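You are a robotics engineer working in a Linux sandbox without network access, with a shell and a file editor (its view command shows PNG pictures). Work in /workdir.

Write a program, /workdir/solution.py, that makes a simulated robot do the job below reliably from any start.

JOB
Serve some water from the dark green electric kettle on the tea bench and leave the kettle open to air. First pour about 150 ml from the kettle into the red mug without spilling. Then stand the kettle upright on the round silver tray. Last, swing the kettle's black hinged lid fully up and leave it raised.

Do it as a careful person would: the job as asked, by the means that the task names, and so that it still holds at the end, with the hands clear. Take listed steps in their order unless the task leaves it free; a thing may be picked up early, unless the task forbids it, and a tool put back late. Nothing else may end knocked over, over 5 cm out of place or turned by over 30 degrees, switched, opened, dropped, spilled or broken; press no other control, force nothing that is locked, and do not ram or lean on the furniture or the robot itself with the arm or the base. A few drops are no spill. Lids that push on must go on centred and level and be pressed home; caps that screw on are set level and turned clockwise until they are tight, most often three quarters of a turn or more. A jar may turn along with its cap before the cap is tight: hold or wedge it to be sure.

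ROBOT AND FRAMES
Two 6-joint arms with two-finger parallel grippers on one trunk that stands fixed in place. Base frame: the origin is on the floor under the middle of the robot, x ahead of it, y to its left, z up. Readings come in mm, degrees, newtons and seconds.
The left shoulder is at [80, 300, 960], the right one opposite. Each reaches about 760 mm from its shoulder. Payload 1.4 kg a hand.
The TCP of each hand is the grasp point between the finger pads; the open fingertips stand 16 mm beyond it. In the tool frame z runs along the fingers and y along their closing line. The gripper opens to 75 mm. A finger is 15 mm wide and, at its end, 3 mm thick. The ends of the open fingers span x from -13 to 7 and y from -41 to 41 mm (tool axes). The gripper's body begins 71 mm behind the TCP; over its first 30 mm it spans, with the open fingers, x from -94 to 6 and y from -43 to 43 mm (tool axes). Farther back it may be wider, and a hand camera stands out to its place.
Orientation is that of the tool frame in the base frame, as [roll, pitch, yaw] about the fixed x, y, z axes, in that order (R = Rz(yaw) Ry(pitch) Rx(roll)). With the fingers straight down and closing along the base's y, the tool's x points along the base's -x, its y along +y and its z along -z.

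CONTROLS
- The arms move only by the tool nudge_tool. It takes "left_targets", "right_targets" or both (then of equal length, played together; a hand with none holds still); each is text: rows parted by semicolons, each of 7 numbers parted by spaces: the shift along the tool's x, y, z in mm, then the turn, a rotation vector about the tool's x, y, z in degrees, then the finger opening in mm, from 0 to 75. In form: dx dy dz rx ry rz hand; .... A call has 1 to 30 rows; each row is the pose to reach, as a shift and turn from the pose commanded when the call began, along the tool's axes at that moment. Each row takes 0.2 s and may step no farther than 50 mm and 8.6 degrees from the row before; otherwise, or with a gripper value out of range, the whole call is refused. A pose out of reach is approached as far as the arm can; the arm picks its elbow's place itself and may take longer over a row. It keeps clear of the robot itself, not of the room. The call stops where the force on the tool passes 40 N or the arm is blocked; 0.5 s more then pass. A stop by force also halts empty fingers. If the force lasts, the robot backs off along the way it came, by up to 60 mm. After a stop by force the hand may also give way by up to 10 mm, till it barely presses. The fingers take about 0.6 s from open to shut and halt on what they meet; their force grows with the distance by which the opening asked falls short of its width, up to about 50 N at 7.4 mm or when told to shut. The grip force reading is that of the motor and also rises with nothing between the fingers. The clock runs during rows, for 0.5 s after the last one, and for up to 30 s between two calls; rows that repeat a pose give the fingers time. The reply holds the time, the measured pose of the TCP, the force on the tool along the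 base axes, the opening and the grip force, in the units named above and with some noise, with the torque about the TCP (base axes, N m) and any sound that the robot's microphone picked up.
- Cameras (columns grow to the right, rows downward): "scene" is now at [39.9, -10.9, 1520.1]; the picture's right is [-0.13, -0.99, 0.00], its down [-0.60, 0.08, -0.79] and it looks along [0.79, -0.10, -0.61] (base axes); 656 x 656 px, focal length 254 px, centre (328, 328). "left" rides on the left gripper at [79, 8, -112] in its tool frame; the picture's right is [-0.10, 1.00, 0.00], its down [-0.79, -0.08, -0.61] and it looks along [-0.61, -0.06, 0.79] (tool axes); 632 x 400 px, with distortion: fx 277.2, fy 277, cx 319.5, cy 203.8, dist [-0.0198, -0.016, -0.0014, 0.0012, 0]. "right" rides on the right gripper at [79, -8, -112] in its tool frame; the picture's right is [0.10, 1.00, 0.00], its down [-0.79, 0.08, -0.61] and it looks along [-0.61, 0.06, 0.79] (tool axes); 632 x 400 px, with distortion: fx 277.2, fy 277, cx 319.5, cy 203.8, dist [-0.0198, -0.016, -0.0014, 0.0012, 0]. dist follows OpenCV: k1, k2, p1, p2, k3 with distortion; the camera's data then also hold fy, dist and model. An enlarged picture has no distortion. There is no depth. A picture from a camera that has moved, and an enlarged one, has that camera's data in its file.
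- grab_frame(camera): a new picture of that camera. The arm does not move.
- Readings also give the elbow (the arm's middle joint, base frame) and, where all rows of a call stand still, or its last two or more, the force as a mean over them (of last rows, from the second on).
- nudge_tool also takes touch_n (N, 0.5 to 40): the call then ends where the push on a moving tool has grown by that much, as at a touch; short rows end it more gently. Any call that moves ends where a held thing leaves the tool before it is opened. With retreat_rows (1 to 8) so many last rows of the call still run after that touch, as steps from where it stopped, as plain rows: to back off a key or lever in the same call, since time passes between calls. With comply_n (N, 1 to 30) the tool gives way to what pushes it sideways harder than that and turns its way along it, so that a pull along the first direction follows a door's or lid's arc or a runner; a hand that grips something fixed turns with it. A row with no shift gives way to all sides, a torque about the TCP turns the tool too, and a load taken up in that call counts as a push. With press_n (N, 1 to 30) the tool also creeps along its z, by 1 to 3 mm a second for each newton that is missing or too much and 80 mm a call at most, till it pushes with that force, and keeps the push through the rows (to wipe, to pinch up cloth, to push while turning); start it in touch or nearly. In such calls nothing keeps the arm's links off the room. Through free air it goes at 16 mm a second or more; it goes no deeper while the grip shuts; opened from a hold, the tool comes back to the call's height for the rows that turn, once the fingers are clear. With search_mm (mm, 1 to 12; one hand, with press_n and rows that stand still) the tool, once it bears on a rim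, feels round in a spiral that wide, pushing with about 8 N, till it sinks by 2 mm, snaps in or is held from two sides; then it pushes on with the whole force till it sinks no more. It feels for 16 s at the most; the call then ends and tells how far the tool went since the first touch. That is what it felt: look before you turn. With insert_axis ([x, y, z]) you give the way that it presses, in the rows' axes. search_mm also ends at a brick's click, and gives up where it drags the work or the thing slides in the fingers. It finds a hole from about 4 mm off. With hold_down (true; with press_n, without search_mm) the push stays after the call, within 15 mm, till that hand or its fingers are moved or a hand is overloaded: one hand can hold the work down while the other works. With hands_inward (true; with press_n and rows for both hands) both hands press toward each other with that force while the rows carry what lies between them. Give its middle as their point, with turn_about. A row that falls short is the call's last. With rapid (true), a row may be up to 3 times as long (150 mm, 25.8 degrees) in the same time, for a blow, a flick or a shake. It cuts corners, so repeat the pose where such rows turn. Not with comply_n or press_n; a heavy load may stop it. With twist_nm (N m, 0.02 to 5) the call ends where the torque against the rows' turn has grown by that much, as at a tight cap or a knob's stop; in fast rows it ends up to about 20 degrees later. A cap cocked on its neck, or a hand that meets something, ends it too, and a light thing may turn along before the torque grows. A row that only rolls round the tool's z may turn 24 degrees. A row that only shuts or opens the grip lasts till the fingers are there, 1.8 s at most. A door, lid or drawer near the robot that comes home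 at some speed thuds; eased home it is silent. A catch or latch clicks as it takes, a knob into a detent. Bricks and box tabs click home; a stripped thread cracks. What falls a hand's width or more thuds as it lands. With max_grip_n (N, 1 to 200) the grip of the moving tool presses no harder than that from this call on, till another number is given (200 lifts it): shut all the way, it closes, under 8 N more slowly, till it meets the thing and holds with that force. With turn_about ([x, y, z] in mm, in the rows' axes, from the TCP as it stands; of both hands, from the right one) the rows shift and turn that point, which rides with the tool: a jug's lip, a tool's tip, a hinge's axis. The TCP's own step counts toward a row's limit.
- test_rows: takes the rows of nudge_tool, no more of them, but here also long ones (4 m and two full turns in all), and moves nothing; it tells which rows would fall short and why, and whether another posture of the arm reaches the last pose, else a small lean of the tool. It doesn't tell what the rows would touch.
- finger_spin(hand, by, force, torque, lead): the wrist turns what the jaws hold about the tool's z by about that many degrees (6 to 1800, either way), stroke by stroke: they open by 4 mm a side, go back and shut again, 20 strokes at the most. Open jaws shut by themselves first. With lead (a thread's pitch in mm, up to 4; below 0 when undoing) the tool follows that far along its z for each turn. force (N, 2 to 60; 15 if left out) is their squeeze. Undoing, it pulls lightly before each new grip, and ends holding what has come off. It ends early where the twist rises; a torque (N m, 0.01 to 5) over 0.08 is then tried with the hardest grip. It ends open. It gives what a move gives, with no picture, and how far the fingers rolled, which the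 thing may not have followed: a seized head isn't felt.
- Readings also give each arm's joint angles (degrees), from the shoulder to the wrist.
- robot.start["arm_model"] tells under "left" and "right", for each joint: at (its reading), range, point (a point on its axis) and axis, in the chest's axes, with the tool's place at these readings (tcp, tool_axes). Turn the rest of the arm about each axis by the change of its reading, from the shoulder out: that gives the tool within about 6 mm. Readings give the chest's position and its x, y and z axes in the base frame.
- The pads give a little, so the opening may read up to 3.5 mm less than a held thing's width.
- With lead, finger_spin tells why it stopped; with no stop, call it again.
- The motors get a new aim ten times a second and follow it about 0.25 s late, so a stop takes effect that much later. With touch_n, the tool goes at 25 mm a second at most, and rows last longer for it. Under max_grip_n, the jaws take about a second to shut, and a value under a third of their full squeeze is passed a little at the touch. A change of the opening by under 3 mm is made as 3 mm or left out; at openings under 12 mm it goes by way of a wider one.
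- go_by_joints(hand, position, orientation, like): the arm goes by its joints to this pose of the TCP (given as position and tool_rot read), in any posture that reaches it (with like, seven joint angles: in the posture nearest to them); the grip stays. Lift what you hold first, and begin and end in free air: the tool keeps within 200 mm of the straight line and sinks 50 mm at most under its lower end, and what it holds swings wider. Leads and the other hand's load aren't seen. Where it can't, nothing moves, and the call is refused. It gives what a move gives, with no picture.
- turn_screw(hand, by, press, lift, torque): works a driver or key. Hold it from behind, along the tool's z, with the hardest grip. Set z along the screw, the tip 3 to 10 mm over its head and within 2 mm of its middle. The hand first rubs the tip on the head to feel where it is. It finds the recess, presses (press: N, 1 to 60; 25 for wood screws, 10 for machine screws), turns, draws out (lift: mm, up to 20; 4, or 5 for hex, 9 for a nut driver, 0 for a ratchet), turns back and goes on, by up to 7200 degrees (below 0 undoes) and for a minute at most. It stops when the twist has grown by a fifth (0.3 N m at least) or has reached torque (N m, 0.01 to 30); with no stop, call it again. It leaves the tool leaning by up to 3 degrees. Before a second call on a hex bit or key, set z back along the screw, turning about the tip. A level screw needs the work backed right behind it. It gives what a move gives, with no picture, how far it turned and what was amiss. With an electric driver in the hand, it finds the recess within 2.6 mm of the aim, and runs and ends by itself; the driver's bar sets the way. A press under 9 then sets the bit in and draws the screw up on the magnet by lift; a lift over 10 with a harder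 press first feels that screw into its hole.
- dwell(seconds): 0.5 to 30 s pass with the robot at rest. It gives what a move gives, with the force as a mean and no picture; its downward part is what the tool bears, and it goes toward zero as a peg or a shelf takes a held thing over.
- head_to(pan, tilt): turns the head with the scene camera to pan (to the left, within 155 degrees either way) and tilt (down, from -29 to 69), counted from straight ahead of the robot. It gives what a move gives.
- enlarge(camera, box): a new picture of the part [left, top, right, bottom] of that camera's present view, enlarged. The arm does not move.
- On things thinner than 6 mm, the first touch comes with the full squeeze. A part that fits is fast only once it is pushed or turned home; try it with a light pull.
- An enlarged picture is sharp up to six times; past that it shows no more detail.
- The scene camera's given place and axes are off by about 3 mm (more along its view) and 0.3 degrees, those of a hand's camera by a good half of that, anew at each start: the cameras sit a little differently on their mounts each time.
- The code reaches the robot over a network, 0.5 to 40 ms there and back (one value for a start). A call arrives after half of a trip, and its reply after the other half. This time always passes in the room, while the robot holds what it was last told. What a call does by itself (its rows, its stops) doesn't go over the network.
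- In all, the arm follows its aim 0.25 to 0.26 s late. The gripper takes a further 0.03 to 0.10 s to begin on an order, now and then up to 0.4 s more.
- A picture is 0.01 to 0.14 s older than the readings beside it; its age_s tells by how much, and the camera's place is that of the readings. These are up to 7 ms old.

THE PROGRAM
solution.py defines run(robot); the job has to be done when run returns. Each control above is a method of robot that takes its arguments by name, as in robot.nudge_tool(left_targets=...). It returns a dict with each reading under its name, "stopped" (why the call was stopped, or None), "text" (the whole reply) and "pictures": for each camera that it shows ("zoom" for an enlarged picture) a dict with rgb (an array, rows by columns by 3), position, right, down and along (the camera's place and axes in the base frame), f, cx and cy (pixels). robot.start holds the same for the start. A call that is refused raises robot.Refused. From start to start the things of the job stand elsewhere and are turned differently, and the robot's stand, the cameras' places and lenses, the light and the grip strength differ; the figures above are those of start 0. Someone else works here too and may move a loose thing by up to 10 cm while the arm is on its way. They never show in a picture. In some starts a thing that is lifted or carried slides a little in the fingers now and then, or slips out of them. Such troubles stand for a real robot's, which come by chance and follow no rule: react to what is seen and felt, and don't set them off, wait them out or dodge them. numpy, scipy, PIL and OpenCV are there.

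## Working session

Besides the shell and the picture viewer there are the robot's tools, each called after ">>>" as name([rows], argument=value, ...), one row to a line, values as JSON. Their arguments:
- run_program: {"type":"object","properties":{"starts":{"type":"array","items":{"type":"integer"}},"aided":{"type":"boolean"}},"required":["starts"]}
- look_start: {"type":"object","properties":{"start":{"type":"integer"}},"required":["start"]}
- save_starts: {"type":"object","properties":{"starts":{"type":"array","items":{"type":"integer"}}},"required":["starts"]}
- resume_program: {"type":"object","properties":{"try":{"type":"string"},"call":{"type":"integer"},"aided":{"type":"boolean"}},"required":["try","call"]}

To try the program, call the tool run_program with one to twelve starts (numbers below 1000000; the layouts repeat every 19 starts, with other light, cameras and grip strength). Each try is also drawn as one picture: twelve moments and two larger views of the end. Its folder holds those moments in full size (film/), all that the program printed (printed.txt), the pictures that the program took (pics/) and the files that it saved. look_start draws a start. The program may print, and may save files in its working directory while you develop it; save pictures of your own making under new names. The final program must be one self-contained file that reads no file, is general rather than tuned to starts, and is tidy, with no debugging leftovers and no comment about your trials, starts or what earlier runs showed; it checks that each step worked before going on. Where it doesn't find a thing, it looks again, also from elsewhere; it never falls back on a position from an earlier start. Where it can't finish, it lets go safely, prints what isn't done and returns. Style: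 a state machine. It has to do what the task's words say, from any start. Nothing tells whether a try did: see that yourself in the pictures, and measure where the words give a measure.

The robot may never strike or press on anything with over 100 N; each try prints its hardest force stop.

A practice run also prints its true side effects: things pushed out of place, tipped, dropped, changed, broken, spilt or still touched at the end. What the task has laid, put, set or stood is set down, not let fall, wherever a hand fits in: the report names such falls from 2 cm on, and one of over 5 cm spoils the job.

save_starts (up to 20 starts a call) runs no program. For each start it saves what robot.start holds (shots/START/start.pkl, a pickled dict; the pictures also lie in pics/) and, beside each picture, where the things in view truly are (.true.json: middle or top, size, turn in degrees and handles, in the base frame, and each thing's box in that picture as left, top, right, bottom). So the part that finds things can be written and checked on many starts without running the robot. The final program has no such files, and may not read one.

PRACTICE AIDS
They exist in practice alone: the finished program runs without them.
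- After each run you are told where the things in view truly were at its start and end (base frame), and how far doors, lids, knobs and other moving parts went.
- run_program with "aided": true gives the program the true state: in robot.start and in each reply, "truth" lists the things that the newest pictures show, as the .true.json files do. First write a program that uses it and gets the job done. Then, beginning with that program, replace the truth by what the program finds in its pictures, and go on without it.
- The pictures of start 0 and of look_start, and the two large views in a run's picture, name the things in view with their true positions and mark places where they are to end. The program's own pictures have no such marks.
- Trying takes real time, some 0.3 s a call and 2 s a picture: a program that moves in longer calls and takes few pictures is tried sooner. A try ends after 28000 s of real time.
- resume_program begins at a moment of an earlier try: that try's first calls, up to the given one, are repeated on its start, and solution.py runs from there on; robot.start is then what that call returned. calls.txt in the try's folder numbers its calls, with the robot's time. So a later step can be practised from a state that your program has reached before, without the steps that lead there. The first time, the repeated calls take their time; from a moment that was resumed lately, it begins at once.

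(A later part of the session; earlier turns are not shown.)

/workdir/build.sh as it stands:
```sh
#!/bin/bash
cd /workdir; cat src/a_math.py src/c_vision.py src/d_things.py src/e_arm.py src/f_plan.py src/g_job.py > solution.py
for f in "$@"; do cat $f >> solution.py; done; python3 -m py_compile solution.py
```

View /tmp/m.png

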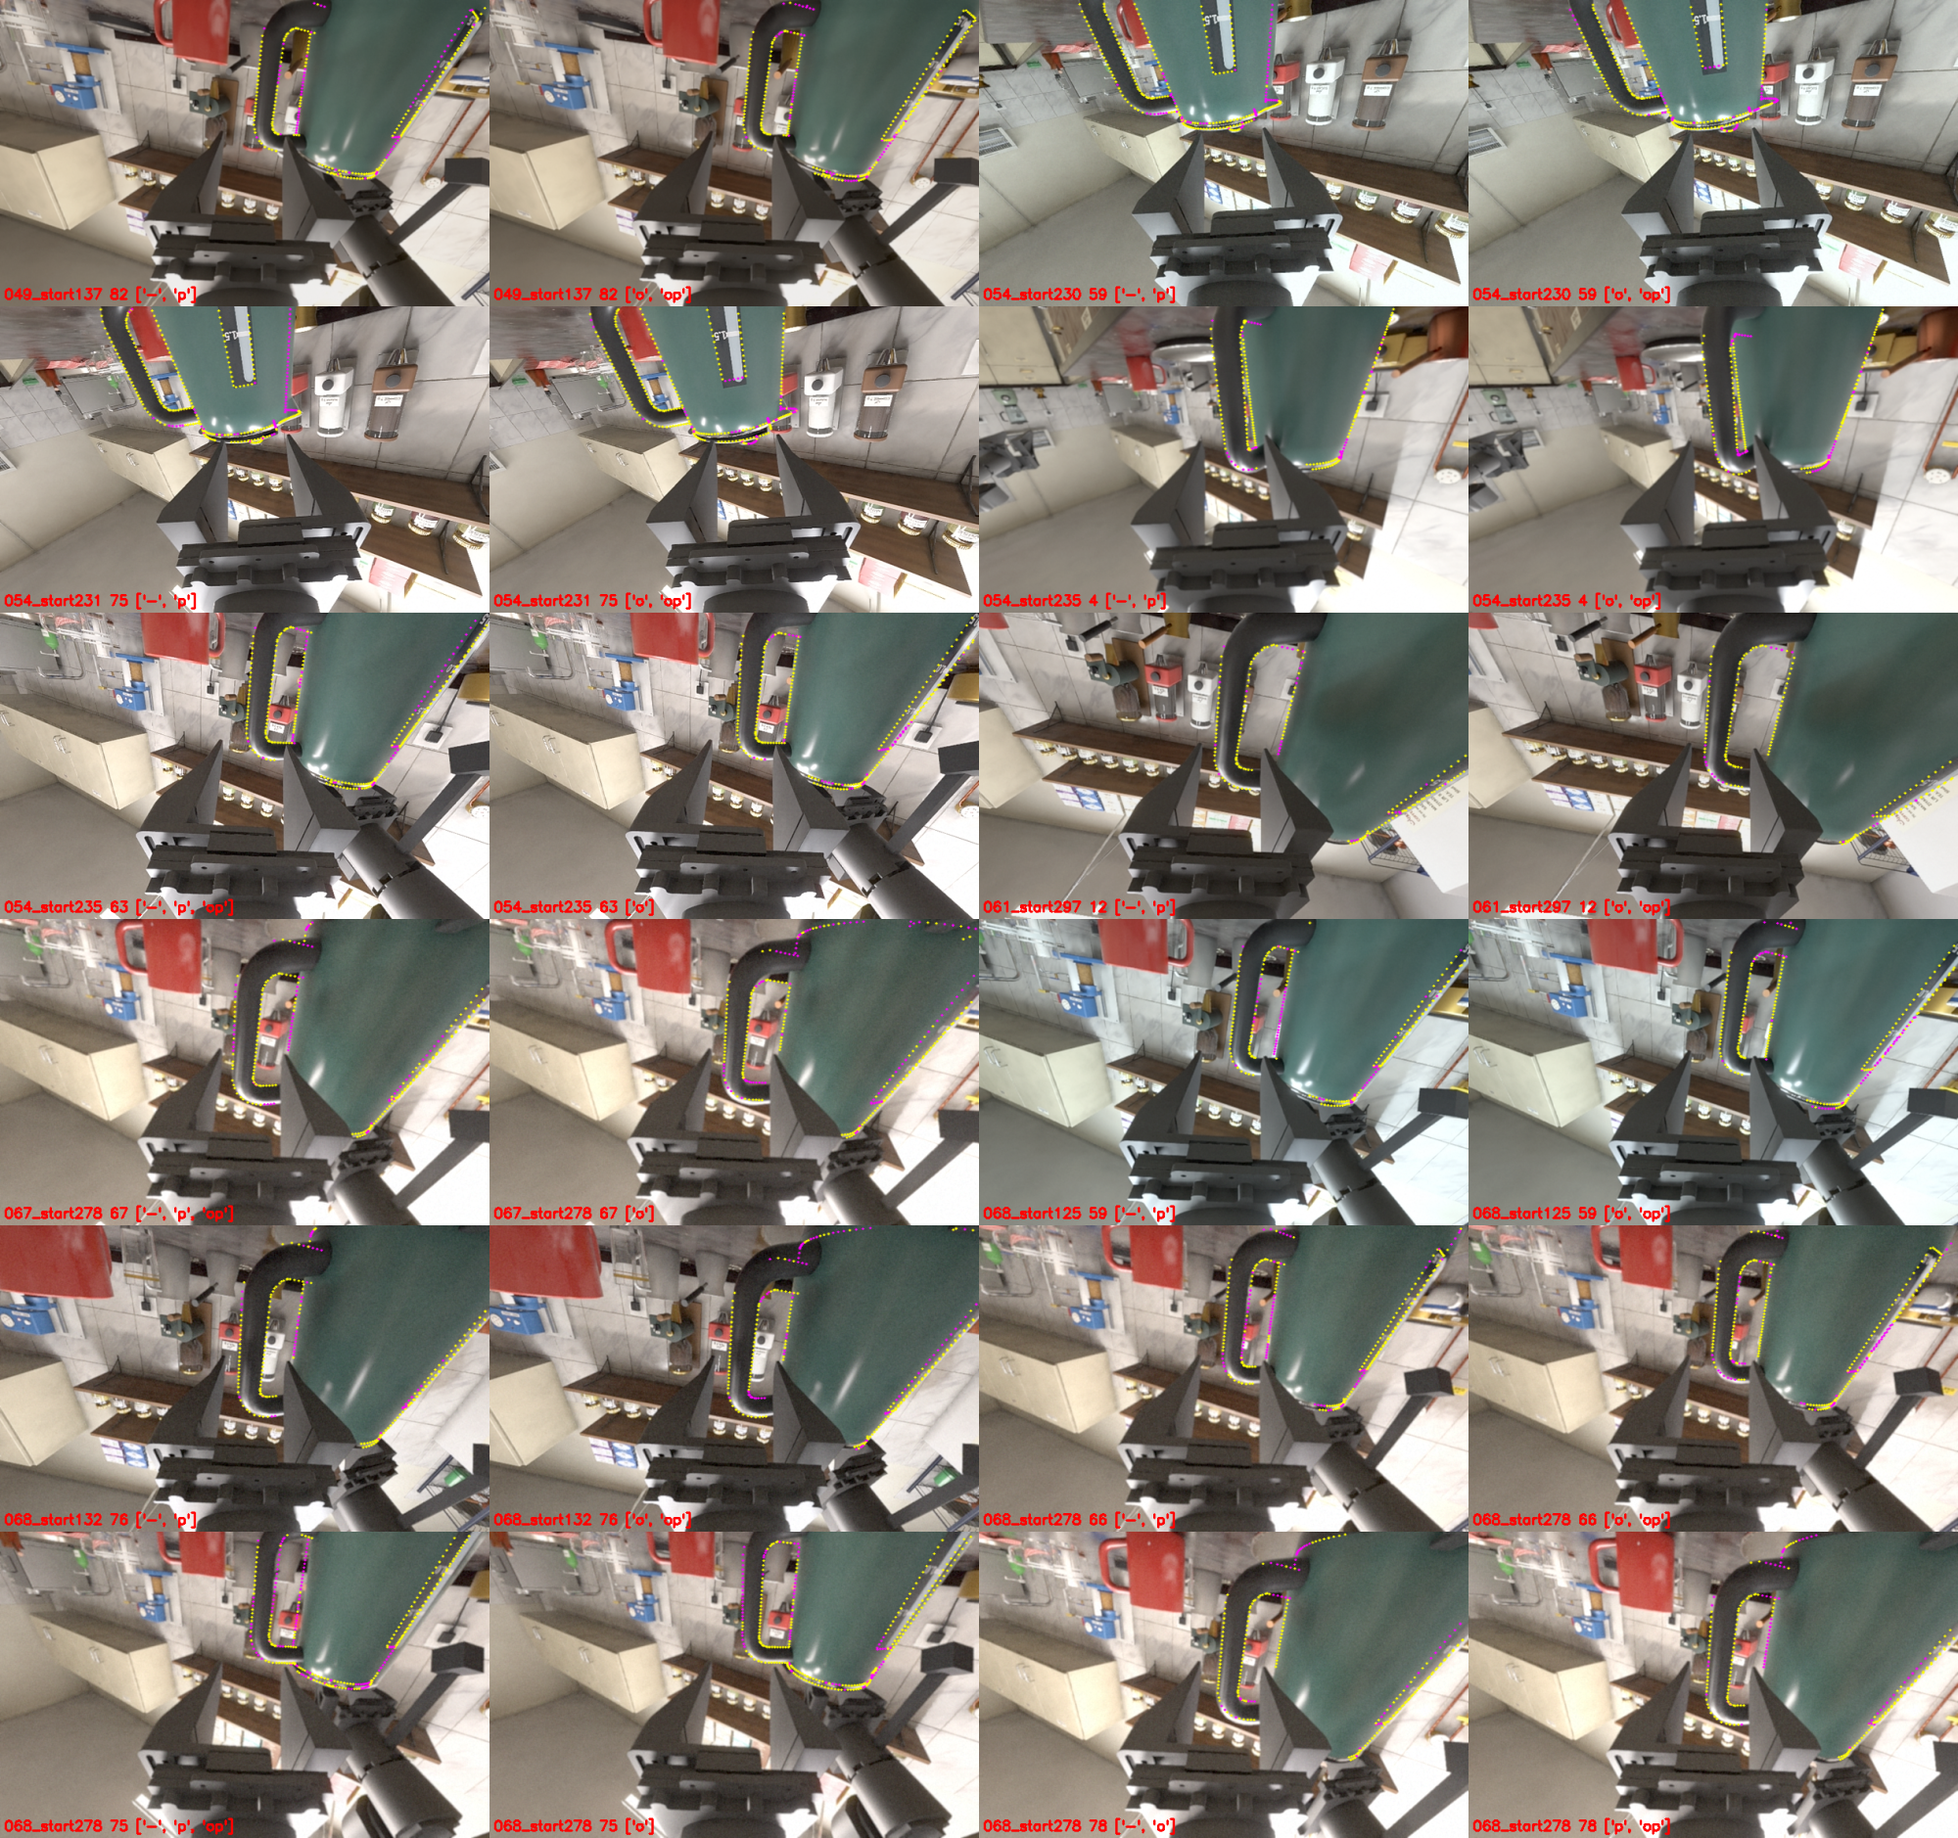

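```bash
cd /workdir; ./build.sh; awk 'length>120' solution.py; diff final_059.py solution.py; cp solution.py final_069.py; rm -rf src_069; cp -r src src_069
```

```text
330c330
<     """How many more of the model's visible points lie on edges than would by chance."""
---
>     """How many more of the model's visible points lie on fitting edges than would by chance."""
333c333,337
<     return (peaks @ np.exp(-0.5 * (offsets / width) ** 2)).sum() - 0.25 * len(rows)
---
>     if len(rows) == 0:
>         return 0.0
>     within = view.sample(view.cues, apply(T, rows[:, None, :3] - rows[:, None, 3:6] * [[4], [8], [12]]))
>     fitting = np.where(rows[:, 6] == GREEN, np.minimum(1, 2 * within[..., GREEN].max(1)), 1)
>     return fitting @ peaks @ np.exp(-0.5 * (offsets / width) ** 2) - 0.25 * len(rows)
556a561,566
> def spout_from_mouth(view, mug, kettle):
>     """The way from the mug's mouth to the spout. A hand camera's outlines put the spout a little too far off."""
>     spout = apply(kettle, SPOUT)
>     return spout + 0.028 * (view.frame[:3, 3] - spout) - apply(mug, MUG_HEIGHT * UP)
> 
> 
824c834
< WEIGHT, MASS_CENTRE, LIFT = 10.5, np.array([5.0, 0, 75]), 48.0
---
> WEIGHT, MASS_CENTRE, LIFT = 10.5, np.array([5.0, 0, 75]), 52.0
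843,845c853,855
<     over = mug + max(MUG_HEIGHT + 21, SPOUT[2] * math.cos(math.radians(tilt)) + LIFT) * UP
<     backward = bearing(carried(links, spout, over, tilt, wrist)[:, 1]) - 90
<     return carried(links, spout, over + rot(UP, backward) @ [np.interp(tilt, [35, 62], [50, 18]), 3, 0], tilt, wrist)
---
>     over = mug + max(MUG_HEIGHT + 29, SPOUT[2] * math.cos(math.radians(tilt)) + LIFT) * UP
>     backward = heading(bearing(carried(links, spout, over, tilt, wrist)[:, 1]) - 90)
>     return carried(links, spout, over + np.interp(tilt, [35, 62], [47, 15]) * backward, tilt, wrist)
1086a1097
>         self.higher = 0.0           # how much higher the left camera finds the spout than the right arm has it
1219c1230
<         self.tipping = FIRST_TILT
---
>         self.tipping, self.higher = FIRST_TILT, 0.0
1222c1233
<         for _ in range(120):
---
>         for _ in range(200):
1234c1245
<             miss = wanted - (apply(kettle, SPOUT) - apply(mug, MUG_HEIGHT * UP))
---
>             miss = wanted - spout_from_mouth(view, mug, kettle)
1393c1404,1406
<         excess = spout[2] - mug[2, 3] - apply(self.right.pose @ self.held, SPOUT)[2] + BENCH
---
>         higher = spout[2] - mug[2, 3] - apply(self.right.pose @ self.held, SPOUT)[2] + BENCH
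>         if self.tipping < 68:       # while the view still shows the kettle's length, it can judge the height too
>             self.higher += (higher - np.clip(higher, self.higher - 5, self.higher + 5)) / 2
1395c1408
<         return shift(*sight * (np.clip(excess, -5, 5) - excess) / sight[2]) @ kettle
---
>         return shift(*sight * (np.clip(higher, self.higher - 5, self.higher + 5) - higher) / sight[2]) @ kettle
```

>>> run_program(starts=[299,300,301,302,303,304,305,306,307,316], aided=false)

```text
start 299: the program ran to its end; ended at 329 s after 229 calls; force stops 0; side effects: none; picture: runs/069_start299/film.png
truly, at the start (base frame, mm): kettle middle [432.0, 187.0, 1018.0], turned -95.0 degrees; mug middle [411.0, -333.0, 969.0], turned -108.0 degrees; serving tray top [422.0, -88.0, 922.0], turned 5.0 degrees; kettle lid middle [435.0, 215.0, 1119.0], turned to -0.0 degrees (shut 0.0, open 82.0); kettle switch middle [334.0, 171.0, 942.0], turned to -0.0 degrees (shut 0.0, open 14.0); saucer middle [620.0, 280.0, 928.0], turned -115.0 degrees; tokens drawer middle [478.0, -330.0, 764.0], slid to 0.0 (shut 0.0, open 336.0); tea glass middle [610.0, -380.0, 966.0], turned 150.0 degrees; spoons drawer middle [478.0, 121.0, 764.0], slid to 0.0 (shut 0.0, open 336.0); gas knob middle [637.0, 610.0, 962.0], turned to 0.0 degrees (shut 0.0, open 160.0); serving tray middle [422.0, -88.0, 930.0], turned 5.0 degrees; coffee pot middle [693.0, 388.0, 972.0], turned -65.0 degrees
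truly, at the end (base frame, mm): kettle middle [414.0, -119.0, 1022.0], turned -102.0 degrees; mug middle [411.0, -333.0, 969.0], turned -108.0 degrees; serving tray top [422.0, -88.0, 922.0], turned 5.0 degrees; kettle lid middle [410.0, -141.0, 1180.0], turned to 82.0 degrees (shut 0.0, open 82.0); tea glass middle [610.0, -380.0, 966.0], turned 150.0 degrees; kettle switch middle [315.0, -123.0, 946.0], turned to 0.0 degrees (shut 0.0, open 14.0)
truly, parts that move: kettle lid turns from 0 (shut) to 82 (open) degrees: -0 at the start, -0 to 82 on the way, 82 at the end; kettle switch turns from 0 (shut) to 14 (open) degrees: -0 at the start, -0 to -0 on the way, 0 at the end; tokens drawer slides from 0 (shut) to 336 (open) mm: 0 at the start, 0 to 0 on the way, 0 at the end; spoons drawer slides from 0 (shut) to 336 (open) mm: 0 at the start, 0 to 0 on the way, 0 at the end; gas knob turns from 0 (shut) to 160 (open) degrees: 0 at the start, 0 to 0 on the way, 0 at the end; coffee plate dial turns from 0 (shut) to 160 (open) degrees: 0 at the start, 0 to 0 on the way, 0 at the end; coffee plunger slides from 0 (shut) to 12 (open) mm: -0 at the start, -0 to -0 on the way, -0 at the end; sugar plunger slides from 0 (shut) to 12 (open) mm: -0 at the start, -0 to -0 on the way, -0 at the end
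Done: about 145 ml poured.

start 300: the program ran to its end; ended at 346 s after 230 calls; force stops 0; side effects: none; picture: runs/069_start300/film.png
truly, at the start (base frame, mm): kettle middle [453.0, 153.0, 1018.0], turned -178.0 degrees; mug middle [507.0, -266.0, 969.0], turned 60.0 degrees; serving tray top [550.0, -60.0, 922.0], turned 0.0 degrees; kettle lid middle [481.0, 153.0, 1119.0], turned to -0.0 degrees (shut 0.0, open 82.0); kettle switch middle [425.0, 248.0, 942.0], turned to -0.0 degrees (shut 0.0, open 14.0); saucer middle [670.0, 280.0, 928.0], turned -115.0 degrees; spoons drawer middle [528.0, 121.0, 764.0], slid to 0.0 (shut 0.0, open 336.0); tokens drawer middle [528.0, -330.0, 764.0], slid to 0.0 (shut 0.0, open 336.0); tea glass middle [660.0, -380.0, 966.0], turned 150.0 degrees; serving tray middle [550.0, -60.0, 930.0], turned 0.0 degrees
truly, at the end (base frame, mm): kettle middle [537.0, -85.0, 1022.0], turned -117.0 degrees; mug middle [507.0, -266.0, 969.0], turned 60.0 degrees; kettle lid middle [528.0, -105.0, 1180.0], turned to 81.9 degrees (shut 0.0, open 82.0)
truly, parts that move: kettle lid turns from 0 (shut) to 82 (open) degrees: -0 at the start, -0 to 82 on the way, 81.9 at the end; kettle switch turns from 0 (shut) to 14 (open) degrees: -0 at the start, -0 to -0 on the way, 0 at the end; spoons drawer slides from 0 (shut) to 336 (open) mm: 0 at the start, 0 to 0 on the way, 0 at the end; tokens drawer slides from 0 (shut) to 336 (open) mm: 0 at the start, 0 to 0 on the way, 0 at the end; sugar plunger slides from 0 (shut) to 12 (open) mm: -0 at the start, -0 to -0 on the way, -0 at the end; tea plunger slides from 0 (shut) to 12 (open) mm: -0 at the start, -0 to -0 on the way, -0 at the end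; coffee plunger slides from 0 (shut) to 12 (open) mm: -0 at the start, -0 to -0 on the way, -0 at the end
Done: about 141 ml poured.

start 301: the program ran to its end; ended at 306 s after 209 calls; force stops 0; side effects: none; picture: runs/069_start301/film.png
truly, at the start (base frame, mm): kettle middle [550.0, 149.0, 1018.0], turned -90.0 degrees; mug middle [531.0, -296.0, 969.0], turned 67.0 degrees; serving tray top [550.0, -60.0, 922.0], turned 0.0 degrees; kettle lid middle [551.0, 177.0, 1119.0], turned to -0.0 degrees (shut 0.0, open 82.0); kettle switch middle [453.0, 125.0, 942.0], turned to -0.0 degrees (shut 0.0, open 14.0); saucer middle [670.0, 280.0, 928.0], turned -115.0 degrees; spoons drawer middle [528.0, 121.0, 764.0], slid to 0.0 (shut 0.0, open 336.0); tokens drawer middle [528.0, -330.0, 764.0], slid to 0.0 (shut 0.0, open 336.0); tea glass middle [660.0, -380.0, 966.0], turned 150.0 degrees
truly, at the end (base frame, mm): kettle middle [524.0, -87.0, 1022.0], turned -119.0 degrees; mug middle [531.0, -296.0, 969.0], turned 67.0 degrees; serving tray top [550.0, -60.0, 922.0], turned 0.0 degrees; kettle lid middle [514.0, -107.0, 1180.0], turned to 81.8 degrees (shut 0.0, open 82.0)
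truly, parts that move: kettle lid turns from 0 (shut) to 82 (open) degrees: -0 at the start, -0 to 82 on the way, 81.8 at the end; kettle switch turns from 0 (shut) to 14 (open) degrees: -0 at the start, -0 to -0 on the way, 0 at the end; spoons drawer slides from 0 (shut) to 336 (open) mm: 0 at the start, 0 to 0 on the way, 0 at the end; tokens drawer slides from 0 (shut) to 336 (open) mm: 0 at the start, 0 to 0 on the way, 0 at the end; coffee plate dial turns from 0 (shut) to 160 (open) degrees: 0 at the start, 0 to 0 on the way, 0 at the end; coffee plunger slides from 0 (shut) to 12 (open) mm: -0 at the start, -0 to -0 on the way, -0 at the end; sugar plunger slides from 0 (shut) to 12 (open) mm: -0 at the start, -0 to -0 on the way, -0 at the end; tea plunger slides from 0 (shut) to 12 (open) mm: -0 at the start, -0 to -0 on the way, -0 at the end
Done: about 147 ml poured.

start 302: the program ran to its end; ended at 384 s after 267 calls; force stops 0; side effects: none; picture: runs/069_start302/film.png
truly, at the start (base frame, mm): kettle middle [407.0, 226.0, 1018.0], turned 169.0 degrees; mug middle [473.0, -260.0, 969.0], turned 104.0 degrees; serving tray top [500.0, -60.0, 922.0], turned 0.0 degrees; kettle lid middle [435.0, 220.0, 1119.0], turned to -0.0 degrees (shut 0.0, open 82.0); kettle switch middle [403.0, 326.0, 942.0], turned to -0.0 degrees (shut 0.0, open 14.0); saucer middle [620.0, 280.0, 928.0], turned -115.0 degrees; tokens drawer middle [478.0, -330.0, 764.0], slid to 0.0 (shut 0.0, open 336.0); tea glass middle [610.0, -380.0, 966.0], turned 150.0 degrees; spoons drawer middle [478.0, 121.0, 764.0], slid to 0.0 (shut 0.0, open 336.0); gas knob middle [637.0, 610.0, 962.0], turned to 0.0 degrees (shut 0.0, open 160.0); coffee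 pot middle [693.0, 388.0, 972.0], turned -65.0 degrees
truly, at the end (base frame, mm): kettle middle [495.0, -86.0, 1022.0], turned -105.0 degrees; mug middle [473.0, -260.0, 969.0], turned 104.0 degrees; serving tray top [500.0, -60.0, 922.0], turned 0.0 degrees; kettle lid middle [490.0, -107.0, 1180.0], turned to 82.0 degrees (shut 0.0, open 82.0)
truly, parts that move: kettle lid turns from 0 (shut) to 82 (open) degrees: -0 at the start, -0 to 82 on the way, 82 at the end; kettle switch turns from 0 (shut) to 14 (open) degrees: -0 at the start, -0 to -0 on the way, 0 at the end; tokens drawer slides from 0 (shut) to 336 (open) mm: 0 at the start, 0 to 0 on the way, 0 at the end; spoons drawer slides from 0 (shut) to 336 (open) mm: 0 at the start, 0 to 0 on the way, 0 at the end; gas knob turns from 0 (shut) to 160 (open) degrees: 0 at the start, 0 to 0 on the way, 0 at the end; tea plunger slides from 0 (shut) to 12 (open) mm: -0 at the start, -0 to -0 on the way, -0 at the end; sugar plunger slides from 0 (shut) to 12 (open) mm: -0 at the start, -0 to -0 on the way, -0 at the end; coffee plunger slides from 0 (shut) to 12 (open) mm: -0 at the start, -0 to -0 on the way, -0 at the end
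Done: about 145 ml poured.

start 303: the program ran to its end; ended at 379 s after 260 calls; force stops 0; side effects: none; picture: runs/069_start303/film.png
truly, at the start (base frame, mm): kettle middle [539.0, 240.0, 1018.0], turned 164.0 degrees; mug middle [575.0, -323.0, 969.0], turned -8.0 degrees; serving tray top [597.0, -14.0, 922.0], turned 171.0 degrees; kettle lid middle [566.0, 231.0, 1119.0], turned to -0.0 degrees (shut 0.0, open 82.0); kettle switch middle [542.0, 339.0, 942.0], turned to -0.0 degrees (shut 0.0, open 14.0); tokens drawer middle [628.0, -330.0, 764.0], slid to 0.0 (shut 0.0, open 336.0); spoons drawer middle [628.0, 121.0, 764.0], slid to 0.0 (shut 0.0, open 336.0); serving tray middle [597.0, -14.0, 930.0], turned 171.0 degrees; saucer middle [770.0, 280.0, 928.0], turned -115.0 degrees
truly, at the end (base frame, mm): kettle middle [578.0, -44.0, 1022.0], turned -118.0 degrees; mug middle [575.0, -323.0, 969.0], turned -8.0 degrees; kettle lid middle [568.0, -63.0, 1180.0], turned to 82.0 degrees (shut 0.0, open 82.0)
truly, parts that move: kettle lid turns from 0 (shut) to 82 (open) degrees: -0 at the start, -0 to 82 on the way, 82 at the end; kettle switch turns from 0 (shut) to 14 (open) degrees: -0 at the start, -0 to -0 on the way, 0 at the end; tokens drawer slides from 0 (shut) to 336 (open) mm: 0 at the start, 0 to 0 on the way, 0 at the end; spoons drawer slides from 0 (shut) to 336 (open) mm: 0 at the start, 0 to 0 on the way, 0 at the end; coffee plate dial turns from 0 (shut) to 160 (open) degrees: 0 at the start, 0 to 0 on the way, 0 at the end; coffee plunger slides from 0 (shut) to 12 (open) mm: -0 at the start, -0 to -0 on the way, -0 at the end; sugar plunger slides from 0 (shut) to 12 (open) mm: -0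 at the start, -0 to -0 on the way, -0 at the end
Done: about 150 ml poured.

start 304: the program ran to its end; ended at 355 s after 238 calls; force stops 0; side effects: none; picture: runs/069_start304/film.png
truly, at the start (base frame, mm): kettle middle [564.0, 151.0, 1018.0], turned -174.0 degrees; mug middle [613.0, -351.0, 969.0], turned 30.0 degrees; serving tray top [531.0, -153.0, 922.0], turned 94.0 degrees; kettle lid middle [592.0, 153.0, 1119.0], turned to -0.0 degrees (shut 0.0, open 82.0); kettle switch middle [531.0, 245.0, 942.0], turned to -0.0 degrees (shut 0.0, open 14.0); serving tray middle [531.0, -153.0, 930.0], turned 94.0 degrees; tokens drawer middle [628.0, -430.0, 764.0], slid to 0.0 (shut 0.0, open 336.0); spoons drawer middle [628.0, 21.0, 764.0], slid to 0.0 (shut 0.0, open 336.0)
truly, at the end (base frame, mm): kettle middle [507.0, -180.0, 1022.0], turned -125.0 degrees; mug middle [613.0, -351.0, 969.0], turned 30.0 degrees; kettle lid middle [495.0, -198.0, 1180.0], turned to 81.9 degrees (shut 0.0, open 82.0); kettle switch middle [414.0, -145.0, 946.0], turned to 0.0 degrees (shut 0.0, open 14.0)
truly, parts that move: kettle lid turns from 0 (shut) to 82 (open) degrees: -0 at the start, -0 to 81.9 on the way, 81.9 at the end; kettle switch turns from 0 (shut) to 14 (open) degrees: -0 at the start, -0 to -0 on the way, 0 at the end; tokens drawer slides from 0 (shut) to 336 (open) mm: 0 at the start, 0 to 0 on the way, 0 at the end; spoons drawer slides from 0 (shut) to 336 (open) mm: 0 at the start, 0 to 0 on the way, 0 at the end
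Done: about 142 ml poured.

start 305: the program ran to its end; ended at 308 s after 217 calls; force stops 0; side effects: none; picture: runs/069_start305/film.png
truly, at the start (base frame, mm): kettle middle [550.0, 149.0, 1018.0], turned -90.0 degrees; mug middle [531.0, -308.0, 969.0], turned 104.0 degrees; serving tray top [550.0, -60.0, 922.0], turned 0.0 degrees; kettle lid middle [551.0, 177.0, 1119.0], turned to -0.0 degrees (shut 0.0, open 82.0); kettle switch middle [453.0, 125.0, 942.0], turned to -0.0 degrees (shut 0.0, open 14.0); saucer middle [670.0, 280.0, 928.0], turned -115.0 degrees; spoons drawer middle [528.0, 121.0, 764.0], slid to 0.0 (shut 0.0, open 336.0); tokens drawer middle [528.0, -330.0, 764.0], slid to 0.0 (shut 0.0, open 336.0); tea glass middle [660.0, -380.0, 966.0], turned 150.0 degrees; serving tray middle [550.0, -60.0, 930.0], turned 0.0 degrees
truly, at the end (base frame, mm): kettle middle [530.0, -86.0, 1022.0], turned -115.0 degrees; mug middle [531.0, -308.0, 969.0], turned 104.0 degrees; serving tray top [550.0, -60.0, 922.0], turned 0.0 degrees; kettle lid middle [521.0, -106.0, 1180.0], turned to 82.0 degrees (shut 0.0, open 82.0)
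truly, parts that move: kettle lid turns from 0 (shut) to 82 (open) degrees: -0 at the start, -0 to 82 on the way, 82 at the end; kettle switch turns from 0 (shut) to 14 (open) degrees: -0 at the start, -0 to -0 on the way, 0 at the end; spoons drawer slides from 0 (shut) to 336 (open) mm: 0 at the start, 0 to 0 on the way, 0 at the end; tokens drawer slides from 0 (shut) to 336 (open) mm: 0 at the start, 0 to 0 on the way, 0 at the end; coffee plate dial turns from 0 (shut) to 160 (open) degrees: 0 at the start, 0 to 0 on the way, 0 at the end; coffee plunger slides from 0 (shut) to 12 (open) mm: -0 at the start, -0 to -0 on the way, -0 at the end; sugar plunger slides from 0 (shut) to 12 (open) mm: -0 at the start, -0 to -0 on the way, -0 at the end; tea plunger slides from 0 (shut) to 12 (open) mm: -0 at the start, -0 to -0 on the way, -0 at the end
Done: about 141 ml poured.

start 306: the program ran to its end; ended at 323 s after 221 calls; force stops 0; side effects: none; picture: runs/069_start306/film.png
truly, at the start (base frame, mm): kettle middle [568.0, 227.0, 1018.0], turned -88.0 degrees; mug middle [620.0, -337.0, 969.0], turned -106.0 degrees; serving tray top [572.0, -102.0, 922.0], turned 88.0 degrees; kettle lid middle [568.0, 255.0, 1119.0], turned to -0.0 degrees (shut 0.0, open 82.0); kettle switch middle [472.0, 200.0, 942.0], turned to -0.0 degrees (shut 0.0, open 14.0); serving tray middle [572.0, -102.0, 930.0], turned 88.0 degrees; tokens drawer middle [628.0, -330.0, 764.0], slid to 0.0 (shut 0.0, open 336.0); spoons drawer middle [628.0, 121.0, 764.0], slid to 0.0 (shut 0.0, open 336.0)
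truly, at the end (base frame, mm): kettle middle [546.0, -128.0, 1022.0], turned -120.0 degrees; mug middle [620.0, -337.0, 969.0], turned -106.0 degrees; kettle lid middle [536.0, -147.0, 1180.0], turned to 81.9 degrees (shut 0.0, open 82.0)
truly, parts that move: kettle lid turns from 0 (shut) to 82 (open) degrees: -0 at the start, -0 to 82 on the way, 81.9 at the end; kettle switch turns from 0 (shut) to 14 (open) degrees: -0 at the start, -0 to -0 on the way, 0 at the end; tokens drawer slides from 0 (shut) to 336 (open) mm: 0 at the start, 0 to 0 on the way, 0 at the end; spoons drawer slides from 0 (shut) to 336 (open) mm: 0 at the start, 0 to 0 on the way, 0 at the end; coffee plate dial turns from 0 (shut) to 160 (open) degrees: 0 at the start, 0 to 0 on the way, 0 at the end
Done: about 146 ml poured.

start 307: the program ran to its end; ended at 356 s after 240 calls; force stops 0; side effects: none; picture: runs/069_start307/film.png
truly, at the start (base frame, mm): kettle middle [595.0, 215.0, 1018.0], turned -179.0 degrees; mug middle [638.0, -206.0, 969.0], turned -165.0 degrees; serving tray top [611.0, -8.0, 922.0], turned 88.0 degrees; kettle lid middle [623.0, 214.0, 1119.0], turned to -0.0 degrees (shut 0.0, open 82.0); kettle switch middle [569.0, 311.0, 942.0], turned to -0.0 degrees (shut 0.0, open 14.0); tokens drawer middle [628.0, -230.0, 764.0], slid to 0.0 (shut 0.0, open 336.0); spoons drawer middle [628.0, 221.0, 764.0], slid to 0.0 (shut 0.0, open 336.0); serving tray middle [611.0, -8.0, 930.0], turned 88.0 degrees
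truly, at the end (base frame, mm): kettle middle [590.0, -34.0, 1022.0], turned -123.0 degrees; mug middle [638.0, -206.0, 969.0], turned -165.0 degrees; serving tray top [611.0, -8.0, 922.0], turned 88.0 degrees; kettle lid middle [579.0, -53.0, 1180.0], turned to 82.0 degrees (shut 0.0, open 82.0)
truly, parts that move: kettle lid turns from 0 (shut) to 82 (open) degrees: -0 at the start, -0 to 82 on the way, 82 at the end; kettle switch turns from 0 (shut) to 14 (open) degrees: -0 at the start, -0 to -0 on the way, 0 at the end; tokens drawer slides from 0 (shut) to 336 (open) mm: 0 at the start, 0 to 0 on the way, 0 at the end; spoons drawer slides from 0 (shut) to 336 (open) mm: 0 at the start, 0 to 0 on the way, 0 at the end; mill crank turns from 0 (shut) to 360 (open) degrees: -0 at the start, -0 to -0 on the way, -0 at the end; sugar plunger slides from 0 (shut) to 12 (open) mm: -0 at the start, -0 to -0 on the way, -0 at the end; tea plunger slides from 0 (shut) to 12 (open) mm: -0 at the start, -0 to -0 on the way, -0 at the end; coffee plunger slides from 0 (shut) to 12 (open) mm: -0 at the start, -0 to -0 on the way, -0 at the end
Done: about 146 ml poured.

start 316: the program ran to its end; ended at 340 s after 235 calls; force stops 0; side effects: none; picture: runs/069_start316/film.png
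truly, at the start (base frame, mm): kettle middle [568.0, 186.0, 1018.0], turned 176.0 degrees; mug middle [605.0, -427.0, 969.0], turned -124.0 degrees; serving tray top [610.0, -148.0, 922.0], turned 178.0 degrees; kettle lid middle [596.0, 184.0, 1119.0], turned to -0.0 degrees (shut 0.0, open 82.0); kettle switch middle [550.0, 284.0, 942.0], turned to -0.0 degrees (shut 0.0, open 14.0); serving tray middle [610.0, -148.0, 930.0], turned 178.0 degrees; tokens drawer middle [628.0, -430.0, 764.0], slid to 0.0 (shut 0.0, open 336.0); spoons drawer middle [628.0, 21.0, 764.0], slid to 0.0 (shut 0.0, open 336.0)
truly, at the end (base frame, mm): kettle middle [577.0, -157.0, 1022.0], turned -132.0 degrees; mug middle [605.0, -427.0, 969.0], turned -124.0 degrees; kettle lid middle [563.0, -173.0, 1180.0], turned to 81.8 degrees (shut 0.0, open 82.0)
truly, parts that move: kettle lid turns from 0 (shut) to 82 (open) degrees: -0 at the start, -0 to 81.8 on the way, 81.8 at the end; kettle switch turns from 0 (shut) to 14 (open) degrees: -0 at the start, -0 to -0 on the way, 0 at the end; tokens drawer slides from 0 (shut) to 336 (open) mm: 0 at the start, 0 to 0 on the way, 0 at the end; spoons drawer slides from 0 (shut) to 336 (open) mm: 0 at the start, 0 to 0 on the way, 0 at the end; gas knob turns from 0 (shut) to 160 (open) degrees: 0 at the start, 0 to 0 on the way, 0 at the end; coffee plate dial turns from 0 (shut) to 160 (open) degrees: 0 at the start, 0 to 0 on the way, 0 at the end; sugar plunger slides from 0 (shut) to 12 (open) mm: -0 at the start, -0 to -0 on the way, -0 at the end; coffee plunger slides from 0 (shut) to 12 (open) mm: -0 at the start, -0 to -0 on the way, -0 at the end
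Done: about 143 ml poured.
```

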